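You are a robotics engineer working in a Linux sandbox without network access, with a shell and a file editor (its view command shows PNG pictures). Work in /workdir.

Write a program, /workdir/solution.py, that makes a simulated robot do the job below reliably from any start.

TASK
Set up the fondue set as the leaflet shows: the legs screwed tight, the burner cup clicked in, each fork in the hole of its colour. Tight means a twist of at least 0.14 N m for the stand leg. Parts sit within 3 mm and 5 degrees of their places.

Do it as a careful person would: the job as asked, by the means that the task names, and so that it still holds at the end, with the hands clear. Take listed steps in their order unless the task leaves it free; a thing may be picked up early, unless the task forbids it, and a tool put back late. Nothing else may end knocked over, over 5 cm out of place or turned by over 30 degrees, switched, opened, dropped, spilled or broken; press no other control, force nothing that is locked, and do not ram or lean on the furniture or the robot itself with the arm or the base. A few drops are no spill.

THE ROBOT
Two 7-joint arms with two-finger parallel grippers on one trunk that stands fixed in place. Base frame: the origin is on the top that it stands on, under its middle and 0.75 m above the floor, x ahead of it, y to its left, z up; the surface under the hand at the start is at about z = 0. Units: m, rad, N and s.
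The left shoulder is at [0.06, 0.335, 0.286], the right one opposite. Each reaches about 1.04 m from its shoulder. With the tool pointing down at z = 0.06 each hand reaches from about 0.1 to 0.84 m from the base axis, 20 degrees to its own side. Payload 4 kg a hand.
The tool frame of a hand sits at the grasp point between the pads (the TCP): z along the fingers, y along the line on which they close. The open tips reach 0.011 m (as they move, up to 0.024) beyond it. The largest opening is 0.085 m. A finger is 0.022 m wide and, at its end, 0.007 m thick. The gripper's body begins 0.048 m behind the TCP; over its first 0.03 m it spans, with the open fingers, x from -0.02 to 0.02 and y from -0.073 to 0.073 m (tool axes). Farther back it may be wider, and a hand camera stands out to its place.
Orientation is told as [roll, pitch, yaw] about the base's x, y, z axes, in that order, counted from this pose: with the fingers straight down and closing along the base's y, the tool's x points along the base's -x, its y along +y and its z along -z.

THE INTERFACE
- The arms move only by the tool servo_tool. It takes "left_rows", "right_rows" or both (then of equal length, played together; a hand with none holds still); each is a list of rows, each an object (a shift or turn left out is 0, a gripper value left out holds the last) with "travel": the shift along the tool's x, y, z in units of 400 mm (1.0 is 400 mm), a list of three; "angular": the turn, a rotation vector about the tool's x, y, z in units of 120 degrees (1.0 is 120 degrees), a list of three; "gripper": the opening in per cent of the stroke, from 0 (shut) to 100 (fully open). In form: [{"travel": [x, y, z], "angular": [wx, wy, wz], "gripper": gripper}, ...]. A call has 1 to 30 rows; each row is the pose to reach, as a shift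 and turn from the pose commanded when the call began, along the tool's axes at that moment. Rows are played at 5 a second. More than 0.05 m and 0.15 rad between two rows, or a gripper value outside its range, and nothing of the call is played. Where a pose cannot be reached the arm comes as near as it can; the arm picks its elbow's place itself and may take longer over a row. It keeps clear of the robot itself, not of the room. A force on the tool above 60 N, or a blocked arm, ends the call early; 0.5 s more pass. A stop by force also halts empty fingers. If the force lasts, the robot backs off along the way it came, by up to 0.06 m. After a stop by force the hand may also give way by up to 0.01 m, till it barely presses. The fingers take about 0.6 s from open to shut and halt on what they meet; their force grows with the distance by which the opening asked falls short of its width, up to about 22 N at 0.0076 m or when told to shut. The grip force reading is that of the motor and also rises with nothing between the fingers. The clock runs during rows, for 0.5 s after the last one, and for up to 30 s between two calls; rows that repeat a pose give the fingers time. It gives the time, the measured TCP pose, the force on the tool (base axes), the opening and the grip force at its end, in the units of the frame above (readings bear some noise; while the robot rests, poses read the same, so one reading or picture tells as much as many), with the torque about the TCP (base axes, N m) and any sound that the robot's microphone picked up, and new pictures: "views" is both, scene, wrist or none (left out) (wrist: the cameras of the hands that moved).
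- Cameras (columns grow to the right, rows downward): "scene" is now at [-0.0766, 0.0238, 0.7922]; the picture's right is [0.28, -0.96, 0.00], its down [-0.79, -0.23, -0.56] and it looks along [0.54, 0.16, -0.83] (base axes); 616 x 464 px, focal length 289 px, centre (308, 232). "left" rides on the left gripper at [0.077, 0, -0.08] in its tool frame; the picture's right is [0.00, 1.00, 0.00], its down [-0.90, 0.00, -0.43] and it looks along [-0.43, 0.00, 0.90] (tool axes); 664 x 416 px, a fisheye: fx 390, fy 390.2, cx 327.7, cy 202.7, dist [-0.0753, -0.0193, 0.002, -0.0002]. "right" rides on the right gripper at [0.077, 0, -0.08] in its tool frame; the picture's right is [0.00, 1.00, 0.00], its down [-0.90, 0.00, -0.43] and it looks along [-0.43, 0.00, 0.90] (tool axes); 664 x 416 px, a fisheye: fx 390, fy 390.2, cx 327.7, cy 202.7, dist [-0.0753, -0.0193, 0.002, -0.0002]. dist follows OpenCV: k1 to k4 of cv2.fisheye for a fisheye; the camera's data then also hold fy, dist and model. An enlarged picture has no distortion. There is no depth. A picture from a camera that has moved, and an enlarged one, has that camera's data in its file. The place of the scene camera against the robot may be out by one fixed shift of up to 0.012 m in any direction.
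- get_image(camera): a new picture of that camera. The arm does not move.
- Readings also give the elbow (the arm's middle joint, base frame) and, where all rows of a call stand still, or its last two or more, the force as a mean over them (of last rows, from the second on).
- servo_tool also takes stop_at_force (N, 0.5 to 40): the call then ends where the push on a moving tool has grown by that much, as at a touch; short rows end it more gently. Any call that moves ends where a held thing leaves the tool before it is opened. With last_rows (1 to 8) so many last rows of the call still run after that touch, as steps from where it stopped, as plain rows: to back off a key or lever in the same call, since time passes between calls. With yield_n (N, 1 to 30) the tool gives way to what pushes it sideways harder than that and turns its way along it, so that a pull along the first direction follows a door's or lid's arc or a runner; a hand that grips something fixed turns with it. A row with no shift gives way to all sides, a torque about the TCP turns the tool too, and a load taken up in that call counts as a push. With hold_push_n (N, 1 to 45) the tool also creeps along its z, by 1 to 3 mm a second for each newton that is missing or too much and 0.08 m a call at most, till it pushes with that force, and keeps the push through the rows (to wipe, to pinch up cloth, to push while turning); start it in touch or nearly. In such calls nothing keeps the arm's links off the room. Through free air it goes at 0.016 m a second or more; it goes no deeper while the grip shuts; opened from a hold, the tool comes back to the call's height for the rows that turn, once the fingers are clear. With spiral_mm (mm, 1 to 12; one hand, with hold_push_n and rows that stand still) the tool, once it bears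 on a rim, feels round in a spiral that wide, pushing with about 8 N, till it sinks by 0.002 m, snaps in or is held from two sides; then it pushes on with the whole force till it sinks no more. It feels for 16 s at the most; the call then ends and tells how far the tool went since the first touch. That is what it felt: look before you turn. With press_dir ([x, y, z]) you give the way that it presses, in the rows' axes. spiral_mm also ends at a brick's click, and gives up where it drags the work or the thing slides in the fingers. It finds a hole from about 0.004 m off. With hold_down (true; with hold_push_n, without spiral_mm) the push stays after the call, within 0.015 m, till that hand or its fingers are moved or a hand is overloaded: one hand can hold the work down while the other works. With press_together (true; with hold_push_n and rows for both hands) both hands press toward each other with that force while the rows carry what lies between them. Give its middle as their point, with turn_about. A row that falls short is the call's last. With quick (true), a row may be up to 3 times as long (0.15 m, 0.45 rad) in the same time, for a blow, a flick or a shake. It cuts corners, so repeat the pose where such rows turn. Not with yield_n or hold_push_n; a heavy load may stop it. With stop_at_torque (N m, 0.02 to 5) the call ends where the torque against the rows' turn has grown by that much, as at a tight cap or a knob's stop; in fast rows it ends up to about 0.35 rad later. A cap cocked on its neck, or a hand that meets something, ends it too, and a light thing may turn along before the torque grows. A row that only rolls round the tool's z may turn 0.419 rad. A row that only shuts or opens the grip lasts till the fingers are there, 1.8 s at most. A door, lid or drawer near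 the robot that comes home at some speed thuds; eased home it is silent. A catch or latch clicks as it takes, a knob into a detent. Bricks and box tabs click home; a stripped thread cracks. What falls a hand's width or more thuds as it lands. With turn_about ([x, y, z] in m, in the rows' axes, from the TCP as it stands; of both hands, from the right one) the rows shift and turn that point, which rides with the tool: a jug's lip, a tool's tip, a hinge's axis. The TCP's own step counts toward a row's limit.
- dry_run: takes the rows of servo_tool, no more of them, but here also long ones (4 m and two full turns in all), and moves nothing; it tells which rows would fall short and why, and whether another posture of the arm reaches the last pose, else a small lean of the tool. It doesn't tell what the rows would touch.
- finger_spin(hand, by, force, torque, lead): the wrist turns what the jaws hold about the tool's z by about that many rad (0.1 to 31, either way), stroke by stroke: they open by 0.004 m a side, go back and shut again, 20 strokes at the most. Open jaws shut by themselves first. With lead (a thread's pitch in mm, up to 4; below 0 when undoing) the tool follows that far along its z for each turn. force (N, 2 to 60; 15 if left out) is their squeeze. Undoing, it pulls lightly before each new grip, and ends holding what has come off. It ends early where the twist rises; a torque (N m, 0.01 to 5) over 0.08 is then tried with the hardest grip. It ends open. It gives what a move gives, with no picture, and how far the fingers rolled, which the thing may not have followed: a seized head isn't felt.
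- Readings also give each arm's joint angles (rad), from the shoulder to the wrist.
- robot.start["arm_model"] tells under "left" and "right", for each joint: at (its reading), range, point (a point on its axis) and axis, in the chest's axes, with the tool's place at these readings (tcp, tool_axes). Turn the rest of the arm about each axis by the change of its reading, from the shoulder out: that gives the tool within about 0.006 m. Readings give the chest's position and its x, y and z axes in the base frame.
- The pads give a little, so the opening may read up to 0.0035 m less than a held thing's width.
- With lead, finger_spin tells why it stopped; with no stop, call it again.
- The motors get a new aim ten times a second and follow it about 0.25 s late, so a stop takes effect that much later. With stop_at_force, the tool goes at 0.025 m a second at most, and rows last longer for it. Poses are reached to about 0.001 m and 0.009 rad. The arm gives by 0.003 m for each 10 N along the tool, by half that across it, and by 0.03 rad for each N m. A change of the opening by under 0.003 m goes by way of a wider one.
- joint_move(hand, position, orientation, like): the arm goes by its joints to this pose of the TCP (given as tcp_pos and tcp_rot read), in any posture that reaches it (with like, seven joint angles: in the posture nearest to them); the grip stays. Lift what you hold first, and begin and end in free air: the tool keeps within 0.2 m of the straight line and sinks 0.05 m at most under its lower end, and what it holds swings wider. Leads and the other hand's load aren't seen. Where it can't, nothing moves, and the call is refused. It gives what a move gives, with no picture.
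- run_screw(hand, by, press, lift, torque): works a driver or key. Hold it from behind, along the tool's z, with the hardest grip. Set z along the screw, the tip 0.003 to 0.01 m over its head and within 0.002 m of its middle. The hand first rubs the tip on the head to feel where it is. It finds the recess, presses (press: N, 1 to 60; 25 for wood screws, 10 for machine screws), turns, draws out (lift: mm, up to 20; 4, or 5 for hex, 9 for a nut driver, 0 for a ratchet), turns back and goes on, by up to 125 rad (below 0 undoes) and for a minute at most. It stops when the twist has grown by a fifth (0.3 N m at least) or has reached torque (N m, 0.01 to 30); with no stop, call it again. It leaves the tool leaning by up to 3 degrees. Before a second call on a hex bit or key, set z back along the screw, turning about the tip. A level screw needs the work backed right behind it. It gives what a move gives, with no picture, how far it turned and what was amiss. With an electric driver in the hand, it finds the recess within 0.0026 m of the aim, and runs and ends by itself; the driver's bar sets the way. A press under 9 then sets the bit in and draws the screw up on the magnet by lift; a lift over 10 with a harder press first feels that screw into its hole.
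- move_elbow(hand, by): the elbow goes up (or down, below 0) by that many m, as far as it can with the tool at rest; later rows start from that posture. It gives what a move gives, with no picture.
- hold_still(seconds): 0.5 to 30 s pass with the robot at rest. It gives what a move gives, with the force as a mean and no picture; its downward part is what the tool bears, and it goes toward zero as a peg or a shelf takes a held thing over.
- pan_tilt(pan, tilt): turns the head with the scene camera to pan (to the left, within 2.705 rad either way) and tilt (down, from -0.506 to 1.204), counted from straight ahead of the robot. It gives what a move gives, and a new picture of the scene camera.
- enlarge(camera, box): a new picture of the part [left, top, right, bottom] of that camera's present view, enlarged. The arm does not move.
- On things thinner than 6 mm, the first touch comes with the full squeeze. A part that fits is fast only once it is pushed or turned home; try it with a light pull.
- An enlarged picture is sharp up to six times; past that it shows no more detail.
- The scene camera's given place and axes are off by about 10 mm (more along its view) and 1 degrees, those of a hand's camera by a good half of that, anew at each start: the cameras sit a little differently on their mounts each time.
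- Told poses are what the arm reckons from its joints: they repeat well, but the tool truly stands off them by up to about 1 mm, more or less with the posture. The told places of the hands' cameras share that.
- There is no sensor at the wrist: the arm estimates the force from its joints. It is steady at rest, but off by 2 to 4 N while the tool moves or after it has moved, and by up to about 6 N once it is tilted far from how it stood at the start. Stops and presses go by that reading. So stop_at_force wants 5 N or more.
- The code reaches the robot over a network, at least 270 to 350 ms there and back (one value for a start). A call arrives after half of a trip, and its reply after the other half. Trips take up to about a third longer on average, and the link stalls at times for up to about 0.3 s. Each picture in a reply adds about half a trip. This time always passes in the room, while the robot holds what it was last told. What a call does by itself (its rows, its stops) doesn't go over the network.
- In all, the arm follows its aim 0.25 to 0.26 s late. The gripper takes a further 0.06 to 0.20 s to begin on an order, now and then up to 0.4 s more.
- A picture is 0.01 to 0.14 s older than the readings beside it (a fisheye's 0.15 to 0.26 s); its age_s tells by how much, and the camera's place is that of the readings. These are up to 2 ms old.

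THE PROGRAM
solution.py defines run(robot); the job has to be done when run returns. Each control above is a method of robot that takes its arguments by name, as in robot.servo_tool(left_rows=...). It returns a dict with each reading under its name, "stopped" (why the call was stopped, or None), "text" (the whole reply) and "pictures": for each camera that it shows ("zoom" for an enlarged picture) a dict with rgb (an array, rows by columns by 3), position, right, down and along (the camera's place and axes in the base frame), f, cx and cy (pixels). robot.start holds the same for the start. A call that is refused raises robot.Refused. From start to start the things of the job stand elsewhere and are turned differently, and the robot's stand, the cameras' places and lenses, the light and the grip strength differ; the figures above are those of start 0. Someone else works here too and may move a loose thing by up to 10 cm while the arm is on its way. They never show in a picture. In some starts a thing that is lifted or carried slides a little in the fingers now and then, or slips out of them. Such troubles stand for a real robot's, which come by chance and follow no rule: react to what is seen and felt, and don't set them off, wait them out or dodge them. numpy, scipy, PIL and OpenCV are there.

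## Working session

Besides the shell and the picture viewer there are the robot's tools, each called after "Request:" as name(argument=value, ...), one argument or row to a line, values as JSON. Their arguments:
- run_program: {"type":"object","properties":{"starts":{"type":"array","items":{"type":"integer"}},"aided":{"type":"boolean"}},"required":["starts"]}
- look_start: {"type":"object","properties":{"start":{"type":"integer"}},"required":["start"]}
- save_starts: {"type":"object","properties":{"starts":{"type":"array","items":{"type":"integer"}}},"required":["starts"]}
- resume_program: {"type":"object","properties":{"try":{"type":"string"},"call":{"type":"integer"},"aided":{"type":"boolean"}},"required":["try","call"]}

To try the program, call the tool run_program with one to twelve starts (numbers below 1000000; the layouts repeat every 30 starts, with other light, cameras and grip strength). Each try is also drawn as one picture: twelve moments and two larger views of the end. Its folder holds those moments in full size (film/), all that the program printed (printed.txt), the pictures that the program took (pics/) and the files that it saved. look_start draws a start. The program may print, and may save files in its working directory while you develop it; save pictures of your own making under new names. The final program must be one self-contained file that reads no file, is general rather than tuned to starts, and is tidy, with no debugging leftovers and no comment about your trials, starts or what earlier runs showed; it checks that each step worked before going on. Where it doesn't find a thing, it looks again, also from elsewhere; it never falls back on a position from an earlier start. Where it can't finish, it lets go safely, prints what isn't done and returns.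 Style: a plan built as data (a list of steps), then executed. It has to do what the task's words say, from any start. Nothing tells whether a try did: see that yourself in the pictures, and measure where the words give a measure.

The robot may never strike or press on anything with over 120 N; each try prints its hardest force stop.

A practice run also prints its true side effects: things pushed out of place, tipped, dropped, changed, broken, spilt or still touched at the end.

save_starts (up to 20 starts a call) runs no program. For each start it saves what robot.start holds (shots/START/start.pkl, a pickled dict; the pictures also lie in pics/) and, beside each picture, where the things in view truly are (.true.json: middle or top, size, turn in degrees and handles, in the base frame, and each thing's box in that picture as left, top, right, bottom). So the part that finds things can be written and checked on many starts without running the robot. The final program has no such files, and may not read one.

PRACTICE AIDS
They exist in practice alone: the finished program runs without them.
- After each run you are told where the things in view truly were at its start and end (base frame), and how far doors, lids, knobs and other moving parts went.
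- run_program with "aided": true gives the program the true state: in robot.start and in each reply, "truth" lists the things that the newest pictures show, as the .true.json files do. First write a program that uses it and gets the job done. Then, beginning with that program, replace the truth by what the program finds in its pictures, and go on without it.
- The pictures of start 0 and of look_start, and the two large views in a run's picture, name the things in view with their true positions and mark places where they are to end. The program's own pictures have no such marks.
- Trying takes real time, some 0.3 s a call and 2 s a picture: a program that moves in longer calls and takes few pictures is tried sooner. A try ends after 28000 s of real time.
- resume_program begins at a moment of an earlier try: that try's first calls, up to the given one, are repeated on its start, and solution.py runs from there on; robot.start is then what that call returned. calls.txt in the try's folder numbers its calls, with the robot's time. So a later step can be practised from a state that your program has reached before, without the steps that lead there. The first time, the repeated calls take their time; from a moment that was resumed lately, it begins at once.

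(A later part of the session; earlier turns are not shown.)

```bash
cd /workdir; cat src/f_bench.py src/d_hand.py src/h_run.py
```

```text
# ------------------------------------------------------------------------------ what is on the table

class Bench:
    """Where the board, the leaflet and the parts are known to be."""

    def __init__(self, parts):
        self.board, self.leaflet = Part("board", BOARD), Part("leaflet", LEAFLET)
        self.parts, self.room = parts, []
        self.holes = {}     # for each kind of fork, the place of its hole on the board
        self.spent = []     # where forks have lain, and their rack may still be

    def solids(self, *without):
        things = [self.board, self.leaflet, *self.parts]
        return STAND + [solid for thing in things if thing not in without for solid in thing.solids()]

    def sighting(self, picture, part, body, *without):
        return Sighting(picture, part.kind.outline, body, part.kind.solids,
                        self.solids(part, *without) + picture.fingers)

    def best_fit(self, picture, part, starts, spans, step):
        """The pose, shifted from one of some starts along the spans, whose edges fit best."""
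        shifts, fits = lattice(step, *spans), []
        for start in starts:
            scores = self.sighting(picture, part, lambda: start).scores(shifts, step)
            fits.append((scores.max(), shift(*shifts[scores.argmax()]) @ start))
        return max(fits, key=lambda fit: fit[0])[1]

    def find_board(self, picture):
        """Find the board and the leaflet behind it in a picture of the head's camera."""
        starts = [shift(0.4, y) @ turn(Z, yaw) for y in (-0.3, 0, 0.3) for yaw in np.arange(-0.3, 0.31, 0.1)]
        board = Guess(self.best_fit(picture, self.board, starts, (0.18 * X, 0.16 * Y), 0.006), FLAT)
        sighting = self.sighting(picture, self.board, lambda: board.pose)
        refine([sighting], [board, picture.lens.mount], (5, 4, 3, 3, 2, 2))
        if sighting.support() < 0.7:
            return False
        self.board.pose, self.room = board.pose, room(board.pose)
        starts = [board.pose @ shift(0.14, -0.03) @ turn(Z, yaw) for yaw in np.arange(-0.12, 0.13, 0.03)]
        leaflet = Guess(self.best_fit(picture, self.leaflet, starts, (0.04 * X, 0.14 * Y), 0.004), FLAT)
        sighting = self.sighting(picture, self.leaflet, lambda: leaflet.pose)
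        refine([sighting], [leaflet], (4, 3, 2, 2))
        self.leaflet.pose = leaflet.pose
        return sighting.support() > 0.5

    def calibrate(self, pictures):
        """Fit the hands' cameras to their own fingers and to the board, and the board with them."""
        sightings, mounts = [], {picture.lens.mount: picture.lens.mount.values.copy() for picture in pictures}
        for picture in pictures:
            fingers = Sighting(picture, finger_outline(picture.opening), lambda tool=picture.carrier: tool)
            if not picture.lens.mount.values.any():
                shifts = lattice(0.0012, 0.011 * X, 0.011 * Y, 0.011 * Z)
                picture.lens.mount.values[:3] = -shifts[fingers.scores(shifts @ picture.carrier[:3, :3].T, 0.0012).argmax()]
                refine([fingers], [picture.lens.mount], (6, 6, 4, 3, 2, 2))
            sightings.append(fingers)
        starts = [self.board.pose @ turn(Z, yaw) for yaw in np.arange(-0.06, 0.07, 0.02)]
        board = Guess(self.best_fit(pictures[-1], self.board, starts, (0.05 * X, 0.05 * Y), 0.002), FLAT)
        sightings += [self.sighting(picture, self.board, lambda: board.pose) for picture in pictures]
        refine(sightings, [board, *mounts], (10, 8, 6, 4, 3, 2, 2))
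        if min(sighting.support() for sighting in sightings) < 0.48:
            for mount, values in mounts.items():
                mount.values = values
            return False
        self.leaflet.pose = board.pose @ inverse(self.board.pose) @ self.leaflet.pose
        self.board.pose, self.room = board.pose, room(board.pose)
        return True

    def read_holes(self, pictures):
        """Tell by the holes' colours which fork goes where; False if the pictures leave it in doubt."""
        for picture in pictures:
            self.take_white(picture)
        discs = apply(self.board.pose, np.array(HOLES)[:, None] + dots(10, 1000 * HOLDER_TOP, count=16))
        shares = np.max([[picture.share(fork.rests[0].paint[0], discs) for fork in FORKS] for picture in pictures], axis=0)
        forks, holes = linear_sum_assignment(shares, maximize=True)
        self.holes = {FORKS[k]: HOLES[hole] for k, hole in zip(forks, holes)}
        return np.sort(shares[forks, holes])[1] > 0.6

    def move_board(self, pose):
        """The board has been seen at a pose; what is fitted to it goes along."""
        pose = shift(*pose[:2, 3]) @ turn(Z, heading(pose[:, 0]))
        for part in self.parts:
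            if part.fitted:
                part.pose = pose @ inverse(self.board.pose) @ part.pose
        self.board.pose = pose

    def track_board(self, pictures):
        """The board's pose as these pictures show it, or None if they show that it is gone."""
        start = self.board.pose
        for searched in (False, True):
            board = Guess(start, (0.003, 0.003, 0.0007, 0.002, 0.002, 0.01))
            sightings = [self.sighting(picture, self.board, lambda: board.pose) for picture in pictures]
            if len(sightings[0].rows) < 40 and not searched:
                return start
            refine(sightings, [board], (8, 6, 4, 3, 2))
            if sightings[0].support() > (0.6 if searched else 0.45):
                self.move_board(board.pose)
                return board.pose
            if not searched:
                starts = [start @ turn(Z, yaw) for yaw in np.arange(-0.3, 0.31, 0.03)]
                start = self.best_fit(pictures[0], self.board, starts, (0.11 * X, 0.11 * Y), 0.004)
        return None

    # -- loose parts

    def table(self, picture, step):
        """Points of the table top and the board that lie in the picture, near enough to make things out."""
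        points = apply(self.board.pose, [-0.07, -0.0425, 0]) + lattice(step, 0.38 * X, 0.6 * Y)
        on_board = (np.abs(apply(inverse(self.board.pose), points)[:, :2] - [0, -0.0425]) < [0.108, 0.142]).all(1)
        points[on_board, 2] = BOARD_TOP
        near = np.linalg.norm(points - picture.pose[:3, 3], axis=1) < 1.9e-3 * picture.focal
        return points[near & picture.holds(picture.spots(points))]

    def take_white(self, picture):
        """Learn from the bare table how the picture's camera shows colours."""
        points = self.table(picture, 0.02)
        points = points[(points[:, 2] < 0.01) & unhidden(points, picture.pose[:3, 3], self.solids() + picture.fingers)]
        if len(points) > 100 or picture.lens.wood is None:
            picture.lens.wood = np.median(sample(picture.rgb, picture.spots(points)[None])[0], 0).astype(np.float32)

    def candidates(self, picture, part, count=4):
        """Poses on the table at which the picture shows the part's colours, each with its odds."""
        kind, others, found = part.kind, self.solids(part), []
        table = self.table(picture, 0.004)
        if part.lost_at is None:
            table = table[table[:, 2] < 0.01]
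        for rest in kind.rests[:1 if part.lost_at is None else None]:
            core = apply(rest.pose, rest.paint[0].points)
            places = table[picture.share(rest.paint[0], table[:, None] + core) > 0.55]
            if not len(places):
                continue
            middles = places + core.mean(0)
            places = places[(Obstacles(others).gaps(np.c_[middles, np.zeros(len(middles))]) > 0.003)
                            & unhidden(middles, picture.pose[:3, 3], others + picture.fingers)]
            period = kind.period if lean(rest.pose) < 1 else 2 * math.pi
            poses = [turn(Z, yaw) @ rest.pose for yaw in np.arange(0, period + 0.01, 0.08)]
            scores = np.array([np.prod([picture.share(paint, places[:, None] + apply(pose, paint.points))
                                        for paint in rest.paint], axis=0) for pose in poses])
            best = scores.max(0)
            for k in peaks(places, best, 0.025, count):
                plateau = (best > 0.85 * best[k]) & (np.linalg.norm(places - places[k], axis=1) < 0.025)
                k = np.linalg.norm(places - places[plateau].mean(0), axis=1).argmin()
                yaws = np.flatnonzero(scores[:, k] >= best[k])
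                found.append((best[k], 1.0 if rest is kind.rests[0] else 0.85, shift(*places[k]) @ poses[yaws[len(yaws) // 2]]))
        found.sort(key=lambda entry: -entry[0])
        return [(odds, pose) for score, odds, pose in found[:count] if score > max(0.2, 0.6 * found[0][0])]

    def fit(self, pictures, part, start, spreads, pivot=None, reaches=(20, 16, 12, 9, 6, 4, 3, 2)):
        """Lay a part's outline on some pictures. Returns how well it fits (0 to 1), and the part's pose."""
        guess = Guess(start, spreads, pivot)
        sightings = [self.sighting(picture, part, lambda: guess.pose) for picture in pictures]
        refine(sightings, [guess], reaches)
        return max(sighting.support() for sighting in sightings), guess.pose

    def judge(self, picture, part, start):
        """How sure the picture makes it (0 to 1) that the part is near a pose, and where."""
        middle = shift(*apply(start, [0, 0, part.kind.waist or 0]))
        yaws = (0, -0.025, 0.025, -0.05, 0.05) if lean(start) > 1 else (0,)
        starts = [middle @ turn(Z, yaw) @ inverse(middle) @ start for yaw in yaws]
        pose = self.best_fit(picture, part, starts, (0.01 * X, 0.01 * Y), 0.002)
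        shares = [self.sighting(picture, part, lambda: pose).shown()]
        if shares[0] < 0.3:
            return 0.0, start
        support, pose = self.fit([picture], part, pose, FLAT, reaches=NEAR)
        if part.kind.marks and support > 0.3:
            if (marked := read_marks([picture], part.kind.marks, pose)) is None:
                shares.append(0.55)
            elif (other := self.fit([picture], part, marked, FLAT, reaches=NEAR))[0] > support - part.kind.marks.weight:
                support, pose = other
        if start[2, 3] < 0.04:
            shares += [picture.share(paint, apply(pose, paint.points)) for paint in part.kind.rest_like(start).paint]
        return support * np.prod(np.minimum(np.array(shares) / 0.7, 1)), pose

    def search(self, picture, parts):
        """Look for some parts in a picture, the large ones first, and keep the surest finds."""
        self.take_white(picture)
        for part in sorted(parts, key=lambda part: (-part.kind.bulk(), part.sure)):
            for odds, start in self.candidates(picture, part):
                sure, pose = self.judge(picture, part, start)
                if odds * sure > max(part.sure, 0.55):
                    part.sure, part.pose = odds * sure, pose

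    def review(self, picture, wanted):
        """Check that a wanted part, and the loose ones in full view, are still in their places."""
        self.take_white(picture)
        for part in self.parts:
            if part.pose is None or (part.fitted and part is not wanted):
                continue
            near = np.linalg.norm(part.middle() - picture.pose[:3, 3]) < 0.4
            if part is wanted or (near and self.sighting(picture, part, lambda: part.pose).shown() > 0.85):
                sure, pose = self.judge(picture, part, part.pose)
                if sure > 0.4:
                    part.sure, part.pose = sure, pose
                elif part is wanted or sure < 0.25:
                    part.lose()
        self.search(picture, [part for part in self.parts if part.pose is None or (part is wanted and part.kind in FORKS)])

    def pinpoint(self, picture, part):
        """Measure a part from close by; False if it is not where it was."""
        spreads = (0.002, 0.002, 0.002, 0.01, 0.01, 0.02) if lean(part.pose) > 1 else (0.002, 0.002, 0, 0, 0, 0.02)
        support, pose = self.fit([picture], part, part.pose, spreads, shift(*part.middle()))
        if support > 0.4:
            part.pose = pose
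        return support > 0.4

    # -- parts in the hand and in their places

    def in_hand(self, pictures, part, held):
        """The pose of a held part in the tool's axes, or None if the pictures do not show it."""
        pads, start = pictures[0].carrier @ shift(z=0.012), pictures[0].carrier @ held
        for searched in (False, True):
            support, pose = self.fit(pictures, part, start, (0.002, 0.0005, 0.002, 0.02, 0.03, 0.02), pads)
            if support > 0.5:
                return inverse(pictures[0].carrier) @ pose
            if not searched:
                starts = [pads @ turn(Y, angle) @ inverse(pads) @ start for angle in np.arange(-0.6, 0.61, 0.04)]
                start = self.best_fit(pictures[0], part, starts, 0.03 * pads[:3, [0, 2]].T, 0.0015)
        return None

    def sits(self, pictures, part, place, leeway):
        """Whether the pictures show the part in its place on the board. Its pose is set as they show it."""
        board = self.track_board(pictures)
        if board is None:
            raise Setback("the board is not where it was")
        kind, spreads = part.kind, (0.002, 0.002, 0.0015, 0.03, 0.03, 0.05)
        start = goal = kind.turned_like(board @ place, part.pose)
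        part.fitted = False
        for searched in (False, True):
            support, pose = self.fit(pictures, part, start, spreads)
            if support > 0.5 and kind.marks and kind.period:
                if (marked := read_marks(pictures, kind.marks, pose)) is None:
                    return False
                support, pose = self.fit(pictures, part, marked, spreads)
            if support > 0.5:
                distance, angle = apart(pose, kind.turned_like(goal, pose))
                part.sure, part.fitted = 1.0, distance < leeway and angle < 0.06
                part.pose = kind.turned_like(self.board.pose @ place, goal) if part.fitted else pose
                break
            if not searched:
                starts = [raised(goal, height) @ turn(Z, yaw) for height in (0, 0.005, 0.01, 0.015)
                          for yaw in (np.arange(-0.3, 0.31, 0.06) if kind.period else [0])]
                start = self.best_fit(pictures[0], part, starts, (0.015 * X, 0.015 * Y), 0.0015)
        return part.fitted


# ------------------------------------------------------------------------------ moving a hand

class Link:
    """Calls to the robot, its latest readings and the sounds that it has heard."""

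    def __init__(self, robot):
        self.robot = robot
        self.readings, self.heard = robot.start, set()

    def call(self, control, **arguments):
        try:
            reply = getattr(self.robot, control)(**arguments)
        except self.robot.Refused as refusal:
            raise Setback(f"{control} was refused: {refusal}") from None
        if "left_tcp_pos" in reply:
            self.readings = reply
        self.heard.update(str(reply.get("heard", "")).replace(",", " ").split())
        return reply


class Hand:
    """One arm with its gripper and camera."""

    def __init__(self, link, name):
        self.link, self.name = link, name
        start = link.robot.start
        self.arm = Arm(start["arm_model"][name], np.array(start["chest position"]))
        self.lens = Lens(link, name, self.pose, [0.005] * 3 + [0.01] * 3)
        self.chance = np.random.default_rng(0)

    def reading(self, key):
        return np.array(self.link.readings[f"{self.name}_{key}"])

    @property
    def pose(self):
        axes = Rotation.from_euler("xyz", self.reading("tcp_rot")).as_matrix()
        return frame(self.reading("tcp_pos"), axes) @ DOWN

    @property
    def posture(self):
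        return self.reading("joint angles")

    @property
    def opening(self):
        return float(self.reading("opening"))

    def solids(self, posture):
        """This arm as an obstacle for the other one."""
        points, _, tool = (a[0] for a in self.arm.forward(posture[None]))
        palm = apply(tool, [[0, 0, -0.06]])[0]
        return [capsule(points[1], points[3], 0.07), capsule(points[3], points[5], 0.07),
                capsule(points[5], palm, 0.07), Solid(shift(*palm), (0, 0, 0), skin=0.12)]

    def look(self, points):
        return self.lens.look(self.pose, points, self.opening)

    def look_wide(self):
        return self.look(apply(self.pose, [[0.16, y, 0.2] for y in (-0.19, 0.19)] + [[-0.15, 0, 0.2]]))

    # -- planning

    def options(self, poses, obstacles):
        """Postures for the first pose from which all poses are reached, and what each costs."""
        nothing = np.zeros((0, 7)), np.zeros(0)
        found = [self.arm.postures(pose) for pose in poses]
        if any(f is None for f in found):
            return nothing
        postures, links = np.array([f[0] for f in found]), np.array([f[1] for f in found])
        slack = self.arm.slack(postures).min(0)
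        usable = (slack.min(-1) > 0.08) & (np.abs(postures - postures[0]).max((0, 3)) < 1.3)
        if not usable.any():
            return nothing
        gaps = obstacles.gaps(links.reshape(-1, 4), 0.08).reshape(links.shape[:3]).min((0, 2))
        usable &= gaps > 0
        cost = (np.maximum(0.6 - slack[..., [0, 2, 4, 6]], 0).sum(-1) * 2
                + np.maximum(0.25 - slack[..., [1, 3, 5]], 0).sum(-1) * 3
                + np.abs(SWIVELS) * 0.7 + np.maximum(0.06 - gaps, 0) * 15
                + np.maximum(0.4 - np.abs(postures[..., 5]).min(0), 0) * 3)
        return postures[0][usable], cost[usable]

    def can_follow(self, posture, poses, obstacles):
        """Whether the arm goes through some poses well within its range, clear of things and with its wrist bent."""
        for pose in poses:
            posture = self.arm.settle(posture, pose)
            points = self.arm.forward(posture[None])[0]
            gap = obstacles.gaps(link_balls(self.arm.shoulder, points[:, 3], points[:, 5]).reshape(-1, 4)).min()
            if self.arm.slack(posture).min() < 0.15 or gap < 0.02 or abs(posture[5]) < 0.5:
                return False
        return True

    def margin(self, start, end, balls, obstacles, enough):
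        """The least gap on the joints' straight way between two postures."""
        count = 1 + int(np.abs(end - start).max() / 0.05)
        points, _, tools = self.arm.forward(np.linspace(start, end, count + 1))
        least = obstacles.gaps(link_balls(self.arm.shoulder, points[:, 3], points[:, 5]).reshape(-1, 4)).min()
        for k in np.argsort(np.abs(np.arange(count + 1) - count / 2)):
            if least < enough:
                break
            least = min(least, obstacles.gaps(carried(tools[k], balls)).min())
        return least

    def route(self, goal, balls, obstacles):
        """Postures to pass on a free way from the present posture to the goal."""
        start = self.posture
        need = min(0.02, *(self.margin(q, q, balls, obstacles, -1) - 0.003 for q in (start, goal)))

        def free(*postures):
            return all(self.margin(a, b, balls, obstacles, need) >= need for a, b in zip(postures, postures[1:]))

        if free(start, goal):
            return [goal]
        ends = self.arm.forward(np.array([start, goal]))[2]
        for height in (0.05, 0.1, 0.16):
            above = [self.arm.settle(q, raised(end, height)) for q, end in zip((start, goal), ends)]
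            if self.arm.slack(np.array(above)).min() > 0.04:
                for way in ([above[0]], [above[1]], above):
                    if free(start, *way, goal):
                        return way + [goal]
        for spread in np.linspace(0.1, 0.7, 400):
            detour = self.chance.normal(0, spread, 7) * [1, 1, 0.5, 1, 0.5, 0.5, 0.3]
            for way in ([(start + goal) / 2 + detour], [start + detour, goal + detour]):
                if self.arm.slack(np.array(way)).min() > 0.1 and free(way[0], way[-1]) and free(start, *way, goal):
                    return way + [goal]
        raise Setback(f"no free way for the {self.name} hand")

    # -- moving

    def swing(self, goal, depth=0):
        """Go to a posture by the joints, in pieces that keep the tool near a straight line."""
        start = self.posture
        tools = self.arm.forward(np.linspace(start, goal, 9))[2]
        places = tools[:, :3, 3]
        bow = np.linalg.norm(places - np.linspace(places[0], places[-1], 9), axis=1).max()
        sag = min(places[0, 2], places[-1, 2]) - places[:, 2].min()
        if depth >= 3 or (bow < 0.1 and sag < 0.025 and np.abs(goal - start).max() < 2.4):
            rpy = Rotation.from_matrix((tools[-1] @ DOWN)[:3, :3]).as_euler("xyz")
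            try:
                reply = self.link.call("joint_move", hand=self.name, position=places[-1].tolist(),
                                       orientation=rpy.tolist(), like=goal.tolist())
            except Setback:
                if depth >= 3:
                    raise
            else:
                if reply["stopped"]:
                    raise Setback(f"the {self.name} arm was stopped: {reply['stopped']}")
                return
        self.swing((start + goal) / 2, depth + 1)
        self.swing(goal, depth + 1)

    def travel(self, pose, posture, balls, obstacles):
        for via in self.route(self.arm.settle(posture, pose), balls, obstacles):
            self.swing(via)

    def rows(self, rows, **how):
        return self.link.call("servo_tool", **{f"{self.name}_rows": rows}, views="none", **how)

    def slide(self, goal, step=0.025, **how):
        """Move the tool in a straight line; the reply tells whether something stopped it."""
        while True:
            way = untwist(inverse(self.pose) @ goal)
            count = max(1, math.ceil(np.linalg.norm(way[:3]) / step), math.ceil(np.linalg.norm(way[3:]) / 0.1))
            rows = [{"travel": (way[:3] * k / count / 0.4).tolist(), "angular": (way[3:] * k / count / THIRD).tolist()}
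                    for k in range(1, min(count, 30) + 1)]
            reply = self.rows(rows, **how)
            if count <= 30 or reply["stopped"] or "out of reach" in reply["text"]:
                return reply

    def go(self, goal, step=0.025, **how):
        """Move in a straight line through free air and make sure of arriving."""
        reply = self.slide(goal, step, **how)
        distance, angle = apart(self.pose, goal)
        if distance > 0.004 or angle > 0.03:
            raise Setback(f"the {self.name} hand fell short by {distance:.3f} m: {reply['stopped'] or 'no stop'}")

    def ease(self, goal, force):
        """Move slowly in a straight line near other things. False if one of them stopped the tool."""
        return not self.slide(goal, 0.005, stop_at_force=force)["stopped"] or apart(self.pose, goal)[0] < 0.003

    def steady(self, goal):
        """Go to a pose and trim away what the arm's sag leaves over."""
        self.go(goal)
        for _ in range(2):
            distance, angle = apart(self.pose, goal)
            if distance > 0.0003 or angle > 0.003:
                self.slide(goal)

    def grip(self, opening):
        return self.rows([{"gripper": float(np.clip(100 * opening / STROKE, 0, 100))}])


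# ------------------------------------------------------------------------------ the plan

PLAN = [
    Step(Job.survey, "find the board and the parts"),
    *[Step(action, f"{verb} the {nth} leg", f"{nth} leg", LEG, shift(*stud) @ shift(z=BOARD_TOP))
      for nth, stud in zip(("first", "second", "third"), STUDS)
      for action, verb in ((Job.stand, "put on"), (Job.screw, "screw down"), (Job.tighten, "tighten"))],
    Step(Job.click, "click the burner cup in", "burner cup", CUP, shift(z=BOARD_TOP)),
    Step(Job.fit, "put the fuel tin into the cup", "fuel tin", TIN, shift(z=0.022)),
    Step(Job.fit, "put the damper on the tin", "damper", DAMPER, shift(z=0.053)),
    Step(Job.fit, "put the pot ring on the legs", "pot ring", RING, shift(z=0.098)),
    Step(Job.fit, "put the pot on the ring", "pot", POT, shift(z=0.105) @ turn(Z, math.radians(110))),
    Step(Job.fit, "put the crock into the pot", "crock", CROCK, shift(z=0.12)),
    Step(Job.fit, "put the lid on", "lid", LID, shift(z=0.172)),
    *[Step(Job.plant, f"put the {kind.name} into its hole", kind.name, kind, shift(z=HOLDER_TOP - kind.depth))
      for kind in FORKS],
    Step(Job.inspect, "look the set over"),
    Step(Job.withdraw, "clear the hands away"),
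]


def run(robot):
    cv2.setNumThreads(1)
    job = Job(robot, PLAN)
    for done, step in enumerate(PLAN):
        try:
            job.do(step)
        except Hopeless as reason:
            job.give_up()
            print(f"Stopped: {reason}. Not done: " + "; ".join(step.text for step in PLAN[done:]) + ".")
            return
    print("The fondue set is set up.")
```

```bash
cd /workdir; cat src/c_vision.py src/e_plan.py
```

```text
# ------------------------------------------------------------------------------ pictures

# Colours against the table's wood: log(red / green), log(blue / green), mean log brightness.
PALETTE = {
    "wood": [(0, 0, 0.1), (0, 0.02, -0.6)],
    "brown": [(0.17, 0.07, -0.6), (0.12, 0.12, -1.4)],
    "grey": [(-0.13, 0.24, -0.2), (-0.14, 0.26, 0.35)],
    "dark": [(-0.13, 0.26, -0.95), (-0.14, 0.28, -1.7)],
    "red": [(0.5, 0.08, -0.35), (0.89, 0.23, -0.55), (0.7, -0.26, -0.85), (1.05, -0.75, -1.4)],
    "yellow": [(0, -0.94, -0.2)],
    "green": [(-0.81, -0.29, -0.5)],
    "blue": [(-0.55, 0.85, -0.4), (-0.67, 0.53, 0)],
    "purple": [(0.35, 0.99, -0.35)],
}
CORNERS = np.array([(x, y, z) for x in (-1, 1) for y in (-1, 1) for z in (-1, 1)])


def camera_pose(picture):
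    axes = np.array([picture["right"], picture["down"], picture["along"]]).T
    return frame(picture["position"], Rotation.from_matrix(axes).as_matrix())


def sample(image, pixels):
    """The image's values at an array [row, column, 2] of pixel places."""
    return cv2.remap(image, np.ascontiguousarray(pixels, np.float32), None, cv2.INTER_LINEAR,
                     borderMode=cv2.BORDER_REPLICATE)


class Picture:
    """A picture without distortion, with the pose of what carried its camera."""

    def __init__(self, data, lens, carrier, opening=None):
        self.rgb, self.focal = data["rgb"], data["f"]
        self.centre = np.array([data["cx"], data["cy"]]) - 0.5
        self.size = np.array(self.rgb.shape[1::-1])
        self.lens, self.carrier, self.opening = lens, carrier, opening
        self.fingers = [] if opening is None else [solid.at(carrier) for solid in finger_solids(opening)]
        self.smooth = cv2.GaussianBlur(self.rgb.astype(np.float32) + 8, (0, 0), 0.8)
        self.field = self.labels = None

    @property
    def pose(self):
        return self.carrier @ self.lens.mount.pose

    def pixels(self, points):
        """Where points given in the camera's axes appear."""
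        return points[..., :2] * (self.focal / np.maximum(points[..., 2:], 0.01)) + self.centre

    def holds(self, pixels):
        return ((pixels > 3) & (pixels < self.size - 4)).all(-1)

    def spots(self, points):
        """Where points given in the base frame appear."""
        view = inverse(self.pose).astype(np.float32)
        return self.pixels(points.astype(np.float32) @ view[:3, :3].T + view[:3, 3])

    def share(self, paint, points):
        """For each row of points, the share that looks as the paint says; what is out of sight counts half."""
        if self.labels is None:
            tints = np.array([[1, -1, 0], [0, -1, 1], [0.1, 0.1, 0.1]], np.float32)
            shades = np.log((self.rgb + np.float32(8)) / (self.lens.wood + 8)) @ tints.T
            known = np.float32(np.vstack(list(PALETTE.values())) * [1, 1, 0.3])
            names = np.repeat(np.arange(len(PALETTE)), [len(v) for v in PALETTE.values()]).astype(np.uint8)
            self.labels = names[(shades @ (2 * known.T) - (known ** 2).sum(1)).argmax(2)]
            for solid in finger_solids(self.opening):
                corners = CORNERS * (np.array(solid.half) + solid.skin)
                hull = cv2.convexHull(self.spots(apply(self.carrier @ solid.pose, corners)).astype(np.int32))
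                cv2.fillConvexPoly(self.labels, hull, len(PALETTE))
        pixels = self.spots(points)
        columns, rows = np.moveaxis(np.clip(pixels + 0.5, 0, self.size - 1).astype(int), -1, 0)
        fits = np.array([(name in paint.colours) == paint.wanted for name in PALETTE] + [0.5])
        return np.where(self.holds(pixels), fits[self.labels[rows, columns]], 0.5).mean(-1)

    def edge_map(self, blur):
        """Edge strength (up to 1) times the cosine and sine of twice the edge's direction."""
        if self.field is None:
            across, down = (cv2.Sobel(np.sqrt(self.smooth), -1, *order, scale=4) for order in ((1, 0), (0, 1)))
            field = np.dstack([(down * down - across * across).sum(2), -2 * (across * down).sum(2)])
            self.field = field / (np.hypot(field[..., :1], field[..., 1:]) + 150)
        return cv2.GaussianBlur(self.field, (0, 0), max(blur, 0.8))

    def edges_near(self, pixels, normals, reach):
        """For each pixel the offset along its normal to the likeliest edge, and that edge's strength."""
        offsets = np.arange(-reach - 1, reach + 1.01, 0.5)
        lines = pixels[:, None] + offsets[:, None] * normals[:, None]
        beside = 1.5 * (normals[:, ::-1] * [1, -1])[:, None]
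        colours = sum(sample(self.smooth, lines + k * beside) for k in (-1, 0, 1)) / 3
        slope = np.linalg.norm(colours[:, 2:] - colours[:, :-2], axis=2)
        before, here, after, offsets = slope[:, :-2], slope[:, 1:-1], slope[:, 2:], offsets[2:-2]
        strength = 8 * here / np.sqrt(colours[:, 2:-2].mean(2)) * (here >= before) * (here > after)
        merit = np.sqrt(strength) * np.exp(-1.5 * (offsets / reach) ** 2)
        best = np.arange(len(pixels)), merit.argmax(1)
        bend = np.minimum(before[best] - 2 * here[best] + after[best], -1e-6)
        return offsets[best[1]] + 0.25 * (before[best] - after[best]) / bend, strength[best]


class Lens:
    """A camera, and where it sits on its carrier."""

    def __init__(self, link, name, carrier, spreads):
        self.link, self.name = link, name
        picture = link.robot.start["pictures"][name]
        self.data = {key: value for key, value in picture.items() if key != "rgb"}
        self.size = np.array(picture["rgb"].shape[1::-1])
        self.mount = Guess(inverse(carrier) @ camera_pose(picture), spreads)
        self.wood = None    # the table's colour as this camera shows it

    def raw_pixels(self, spots):
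        """Where directions (x / z, y / z) fall in the camera's own picture."""
        data = self.data
        if data.get("model") == "fisheye":
            spots = cv2.fisheye.distortPoints(spots[None], np.eye(3), np.array(data["dist"], float))[0]
        return spots * data["f"] + [data["cx"], data["cy"]]

    def look(self, carrier, points, opening=None):
        """A picture enlarged round some points."""
        rays = apply(inverse(carrier @ self.mount.pose), points)
        spots = np.clip(rays[:, :2] / np.maximum(rays[:, 2:], 0.01), -1.2, 1.2)
        middle, half = (spots.max(0) + spots.min(0)) / 2, np.ptp(spots, axis=0) / 2
        if self.data.get("model") == "fisheye":
            half = max(half.max() * 1.08, 0.2) * np.array([1, 0.15])
        else:
            half = max((half / self.size).max() * 1.08, 1 / (12 * self.data["f"])) * self.size
        low, high = self.raw_pixels(np.array([middle - half, middle + half]))
        width = np.minimum(high - low, self.size)
        low = np.clip(low, 0, self.size - width)
        reply = self.link.call("enlarge", camera=self.name, box=[int(v) for v in (*low, *(low + width))])
        return Picture(reply["pictures"]["zoom"], self, carrier, opening)


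# ------------------------------------------------------------------------------ fitting outlines

FLAT = (0.02, 0.02, 0, 0, 0, 0.1)    # spreads of a thing that lies on the table
NEAR = (7, 5, 4, 3, 2)               # pixels within which edges are sought, round by round, for a close guess


class Guess:
    """A pose being refined: it may shift and turn about a pivot by about the given spreads."""

    def __init__(self, start, spreads, pivot=None):
        self.pivot = shift(*start[:3, 3]) if pivot is None else pivot
        self.rest = inverse(self.pivot) @ start
        self.spreads, self.values = np.array(spreads, float), np.zeros(6)

    @property
    def pose(self):
        return self.pivot @ twist(self.values) @ self.rest


def unhidden(points, eye, solids):
    """Which points an eye sees past some solids."""
    clear = np.ones(len(points), bool)
    if not solids or not len(points):
        return clear
    obstacles, lengths = Obstacles(solids), np.linalg.norm(eye - points, axis=1)
    middle = points.mean(0)
    way = obstacles.each(np.linspace(middle, eye, 12)).min(1)
    near = np.flatnonzero(way < np.linalg.norm(points - middle, axis=1).max() + lengths.max() / 20)
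    rays, gone = (eye - points) / lengths[:, None], np.full(len(points), 0.003)
    for _ in range(48 if len(near) else 0):
        open_ = np.flatnonzero(clear & (gone < lengths - 0.02))
        if not len(open_):
            break
        gaps = obstacles.each(points[open_] + gone[open_, None] * rays[open_], near).min(0)
        clear[open_] = gaps > -0.0004
        gone[open_] += np.maximum(gaps, 0) + 0.0015
    return clear


class Sighting:
    """A shape in a picture. body() gives its present pose in the base frame."""

    def __init__(self, picture, outline, body, solids=(), others=()):
        self.picture, self.outline, self.body = picture, outline, body
        self.solids, self.others = list(solids), list(others)
        self.choose()

    def camera(self):
        return self.picture.pose

    def choose(self):
        """Keep the edges that should show in the picture."""
        body, eye = self.body(), self.camera()[:3, 3]
        self.rows = self.outline.facing(apply(inverse(body), eye))
        self.facing = len(self.rows)
        self.rows = self.rows[self.picture.holds(self.pixels())]
        solids = [solid.at(body) for solid in self.solids] + self.others
        self.rows = self.rows[unhidden(apply(body, self.rows[:, :3]), eye, solids)]

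    def shown(self):
        return len(self.rows) / max(self.facing, 1)

    def pixels(self, along=0.0):
        view = inverse(self.camera()) @ self.body()
        return self.picture.pixels(apply(view, self.rows[:, :3] + along * self.rows[:, 3:6]))

    def measure(self, reach):
        """Look for each edge within so many pixels of where it should be."""
        pixels = self.pixels()
        self.normals = unit(self.pixels(1e-4) - pixels)[:, ::-1] * [1, -1]
        offsets, self.strengths = np.zeros((2, 0))
        if len(pixels):
            offsets, self.strengths = self.picture.edges_near(pixels, self.normals, reach)
        self.found = pixels + offsets[:, None] * self.normals

    def misses(self):
        return ((self.pixels() - self.found) * self.normals).sum(1)

    def support(self):
        """The share of the expected edges that the picture shows in their places."""
        self.measure(3)
        slack = 0.7 + 0.00025 * self.picture.focal / np.linalg.norm(self.body()[:3, 3] - self.camera()[:3, 3])
        return ((np.abs(self.misses()) < slack) & (self.strengths > 3)).sum() / max(len(self.rows), 25)

    def scores(self, shifts, step):
        """How well the edges fit with the body shifted by each of some vectors, a step apart."""
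        if len(self.rows) < 10:
            return np.zeros(len(shifts))
        camera, every = inverse(self.camera()), slice(None, None, 1 + len(self.rows) // 140)
        points = apply(camera @ self.body(), self.rows[every, :3])
        along = unit(self.pixels(1e-4) - self.pixels())[every]
        doubled = np.c_[along[:, 0] ** 2 - along[:, 1] ** 2, 2 * along[:, 0] * along[:, 1]].astype(np.float32)
        field = self.picture.edge_map(0.45 * step * self.picture.focal / max(points[:, 2].mean(), 0.05))
        pixels = self.picture.pixels(points.astype(np.float32) + (shifts @ camera[:3, :3].T).astype(np.float32)[:, None])
        return np.einsum("snk,nk->s", sample(field, pixels), doubled) / len(doubled)


def refine(sightings, guesses, reaches):
    """Adjust the guesses till the outlines lie on the pictures' edges."""
    free = [(guess, k) for guess in guesses for k in np.flatnonzero(guess.spreads)]
    for stage, reach in enumerate(reaches):
        for sighting in sightings:
            if stage == len(reaches) - 2:
                sighting.choose()
            sighting.measure(reach)
        misses = np.concatenate([s.misses() for s in sightings])
        trust = np.concatenate([np.clip((s.strengths - 1.5) / 4, 0, 1) for s in sightings])
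        rates = []
        for guess, k in free:
            guess.values[k] += 1e-5
            rates.append((np.concatenate([s.misses() for s in sightings]) - misses) * guess.spreads[k] / 1e-5)
            guess.values[k] -= 1e-5
        rates, gone = np.array(rates), np.array([guess.values[k] / guess.spreads[k] for guess, k in free])
        change = np.zeros(len(free))
        for scale in reach * np.array([0.6, 0.4, 0.3, 0.25, 0.25]):
            weighted = rates * (0.5 * trust / (1 + ((misses + change @ rates) / scale) ** 2) ** 2)
            change = -np.linalg.solve(weighted @ rates.T + np.eye(len(free)), weighted @ misses + gone)
        for (guess, k), amount in zip(free, change):
            guess.values[k] += amount * guess.spreads[k]


def lattice(step, *spans):
    """Points a step apart, out to either side by each of some vectors."""
    points = np.zeros((1, 3))
    for span in spans:
        count = round(np.linalg.norm(span) / step)
        points = (points[:, None] + np.outer(np.arange(-count, count + 1) * step, unit(np.array(span)))).reshape(-1, 3)
    return points


def peaks(points, scores, spacing, count):
    """The best-scoring points that lie some way apart."""
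    scores, best = scores.copy(), []
    while len(best) < count and len(scores) and scores.max() > 0:
        best.append(scores.argmax())
        scores[np.linalg.norm(points - points[best[-1]], axis=1) < spacing] = 0
    return best


def read_marks(pictures, marks, pose):
    """The part's pose, moved so that its marks fit; None if the pictures do not show them."""
    poses = pose @ np.array(marks.moves)
    turned_back = poses[:, :3, :3].transpose(0, 2, 1)
    scores = np.max([np.prod([picture.share(paint, paint.points @ turned_back + poses[:, None, :3, 3])
                              for paint in marks.paint], axis=0) for picture in pictures], axis=0)
    plateau = (scores >= 0.85 * scores.max()) & (np.abs(np.arange(len(poses)) - scores.argmax()) < 12)
    return poses[round(np.flatnonzero(plateau).mean())] if scores.max() > 0.58 else None


# ------------------------------------------------------------------------------ choosing grasps

TRAVEL_HEIGHT = 0.125   # what is carried stays above this, and so above every loose part
SLAB = box((-2, 2), (-2, 2), (-1, TRAVEL_HEIGHT - 0.025))
NIP = 0.85              # how far the hand swings round a leg to tighten it: from any flat of its foot to the next
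TILTS = (0.0, 0.2, -0.2, 0.38, -0.38, 0.55, -0.55, 0.75, -0.75)


@dataclass
class Choice:
    """A tool pose at a part, and the posture in which the hand waits near it."""
    cost: float
    hand: Hand
    tool: np.ndarray
    waiting: np.ndarray
    posture: np.ndarray


def backed(tool, least=0.09):
    """The tool drawn back along its axis, to where its camera sees what it worked on."""
    rise = max(-tool[2, 2], 0.5)
    return tool @ shift(z=-min(max(least, (TRAVEL_HEIGHT + 0.025 - tool[2, 3]) / rise), 0.16))


def between(a, b):
    return [frame(a[:3, 3] + k * (b[:3, 3] - a[:3, 3]), a[:3, :3]) for k in (0.12, 0.27, 0.45, 0.7, 1.0)]


def rise_from(kind, pose):
    """How far a part is lifted to be carried off, or held over its place."""
    lowest = carried(pose, kind.balls())[:, 2].min()
    return max(TRAVEL_HEIGHT + 0.015 - lowest, kind.depth + 0.035 if lean(pose) < 1 else 0)


def rate(hand, tool, waiting, other, balls, obstacles):
    """Choices for a tool pose that is reached from one pose and left for another."""
    postures, costs = hand.options([waiting, tool, other], obstacles)
    if not len(costs):
        return []
    gap = 1.0
    for pose in [tool] + between(tool, waiting) + between(tool, other):
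        gap = min(gap, obstacles.gaps(carried(pose, balls), 0.02).min())
        if gap < 0.001:
            return []
    costs = costs + 120 * max(0.014 - gap, 0)
    return [Choice(costs[k], hand, tool, waiting, postures[k]) for k in np.argsort(costs)[:8]]


def pick_choices(hand, part, hold, tool, obstacles):
    balls = gripper_balls(hold.width + hold.slack)
    own = Obstacles(part.solids() + [box((-2, 2), (-2, 2), (-1, 0))])
    if min(own.gaps(carried(pose, balls)).min() for pose in [tool] + between(tool, backed(tool))[:2]) < 0.0008:
        return []
    return rate(hand, tool, backed(tool), raised(tool, rise_from(part.kind, part.pose)), balls, obstacles)


def place_choices(hand, kind, tool, rise, obstacles):
    balls = gripper_balls(kind.hold.width + min(kind.hold.slack, 0.012))
    return rate(hand, tool, raised(tool, rise), backed(tool), balls, obstacles)


def effort(postures, other):
    """What it costs to go from each of some postures to another."""
    way = np.abs(np.asarray(postures) - other)
    return 0.12 * way.max(-1) + 0.1 * way[..., :6].sum(-1)


def best_carry(hand, part, goals, obstacles, banned, limit):
    """The cheapest grasp, under a cost limit, with which the hand can bring the part to one of some poses."""
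    best, known = None, {}
    rise = rise_from(part.kind, goals[0])
    for tilt in TILTS:
        for tool in grasps(part, part.kind.hold, tilt):
            extra = 3.0 * abs(tilt)
            if lean(part.pose) > 1:     # best held so that the camera looks down along it once it is upright
                extra = 2.0 * abs(tilt - 0.35) + 3.0 * abs(tool[2, 1]) + 3.0 * (tool[:3, 0] @ part.pose[:3, 2] < 0)
            if extra >= limit or any(hand is h and apart(tool, pose)[1] < 0.14 for h, pose in banned):
                continue
            picks = pick_choices(hand, part, part.kind.hold, tool, obstacles)
            if not picks or picks[0].cost + extra >= limit:
                continue
            places = []
            for end in goals:
                pose = end @ inverse(part.pose) @ tool
                key = (np.round(pose, 3) + 0.0).tobytes()
                if key not in known:
                    known[key] = place_choices(hand, part.kind, pose, rise, obstacles)
                places += known[key]
            if not places:
                continue
            postures, costs = np.array([c.posture for c in places]), np.array([c.cost for c in places])
            for pick in picks:
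                pick.cost += extra + effort(hand.posture, pick.posture) + (costs + effort(postures, pick.posture)).min()
                if pick.cost < limit:
                    best, limit = pick, pick.cost
    return best


def cheapest(choices, usable=bool):
    ranked = sorted(filter(None, choices), key=lambda choice: choice.cost + effort(choice.hand.posture, choice.posture))
    return next(filter(usable, ranked), None)


def best_place(hand, kind, held, goals, obstacles):
    """The cheapest way for the hand to bring the part that it holds to one of some poses."""
    rise = rise_from(kind, goals[0])
    return cheapest([choice for goal in goals for choice in place_choices(hand, kind, goal @ inverse(held), rise, obstacles)])


def best_spin(hand, part, obstacles):
    """The cheapest grasp along the part's axis in which the arm has room for rolling both ways."""
    def usable(choice):
        postures = hand.options([choice.tool @ turn(Z, roll) for roll in (0, -1, 1)], obstacles)[0]
        return len(postures) and np.abs(postures - choice.posture).max(1).min() < 0.6

    hold = part.kind.hold
    return cheapest([choice for tool in grasps(part, hold, 0.0)
                     for choice in pick_choices(hand, part, hold, tool, obstacles)], usable)


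def swung(part, tool):
    """The poses through which the tool passes as it swings round a leg."""
    return [part.pose @ turn(Z, -angle) @ inverse(part.pose) @ tool for angle in np.linspace(0, NIP, 6)[1:]]


def best_nip(hand, part, obstacles):
    """The cheapest slanting grasp of a leg's foot in which the hand has room to swing round the leg."""
    def usable(choice):
        way = swung(part, choice.tool)
        gaps = [obstacles.gaps(carried(pose, gripper_balls(FOOT.width + FOOT.slack))).min() for pose in way]
        return min(gaps) > 0.003 and hand.can_follow(choice.posture, [choice.waiting, choice.tool, *way], obstacles)

    return cheapest([choice for tilt in (0.52, -0.52, 0.7, -0.7) for tool in grasps(part, FOOT, tilt)
                     for choice in pick_choices(hand, part, FOOT, tool, obstacles)], usable)


def best_view(hand, target, distance, solids, seen_from=()):
    """The cheapest pose from which the hand's camera sees a point, from a new side if it can."""
    obstacles, balls, choices = Obstacles(solids + [SLAB]), gripper_balls(STROKE), []
    for tilt in (0.0, 0.25, -0.25, 0.5, -0.5, 0.75, -0.75):
        for yaw in around(12):
            tool = shift(*target) @ turn(Z, yaw) @ turn(Y, tilt) @ DOWN @ shift(z=-distance)
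            extra = 2.5 * abs(tilt) + sum(3 * max(1.6 - apart(tool, other)[1], 0) for other in seen_from)
            if choices and extra > choices[0].cost:
                continue
            postures, costs = hand.options([tool], obstacles)
            if not len(costs) or obstacles.gaps(carried(tool, balls)).min() < 0.025:
                continue
            eye = (tool @ hand.lens.mount.pose)[:3, 3]
            costs = costs + extra + effort(postures, hand.posture) + 4 * ~unhidden(target[None] + 0.03 * Z, eye, solids)
            choices.append(Choice(costs.min(), hand, tool, tool, postures[costs.argmin()]))
            choices.sort(key=lambda choice: choice.cost)
    return choices[0] if choices else None


def resting(hand, obstacles):
    """A pose high over the arm's own side of the table, where it is out of the other's way."""
    choices = []
    for roll in around(4):
        tool = shift(0.5, hand.arm.shoulder[1], 0.68) @ turn(Y, -1.0) @ turn(Z, roll) @ DOWN
        choices += [Choice(cost, hand, tool, tool, posture) for posture, cost in zip(*hand.options([tool], obstacles))]
    return cheapest(choices)
```

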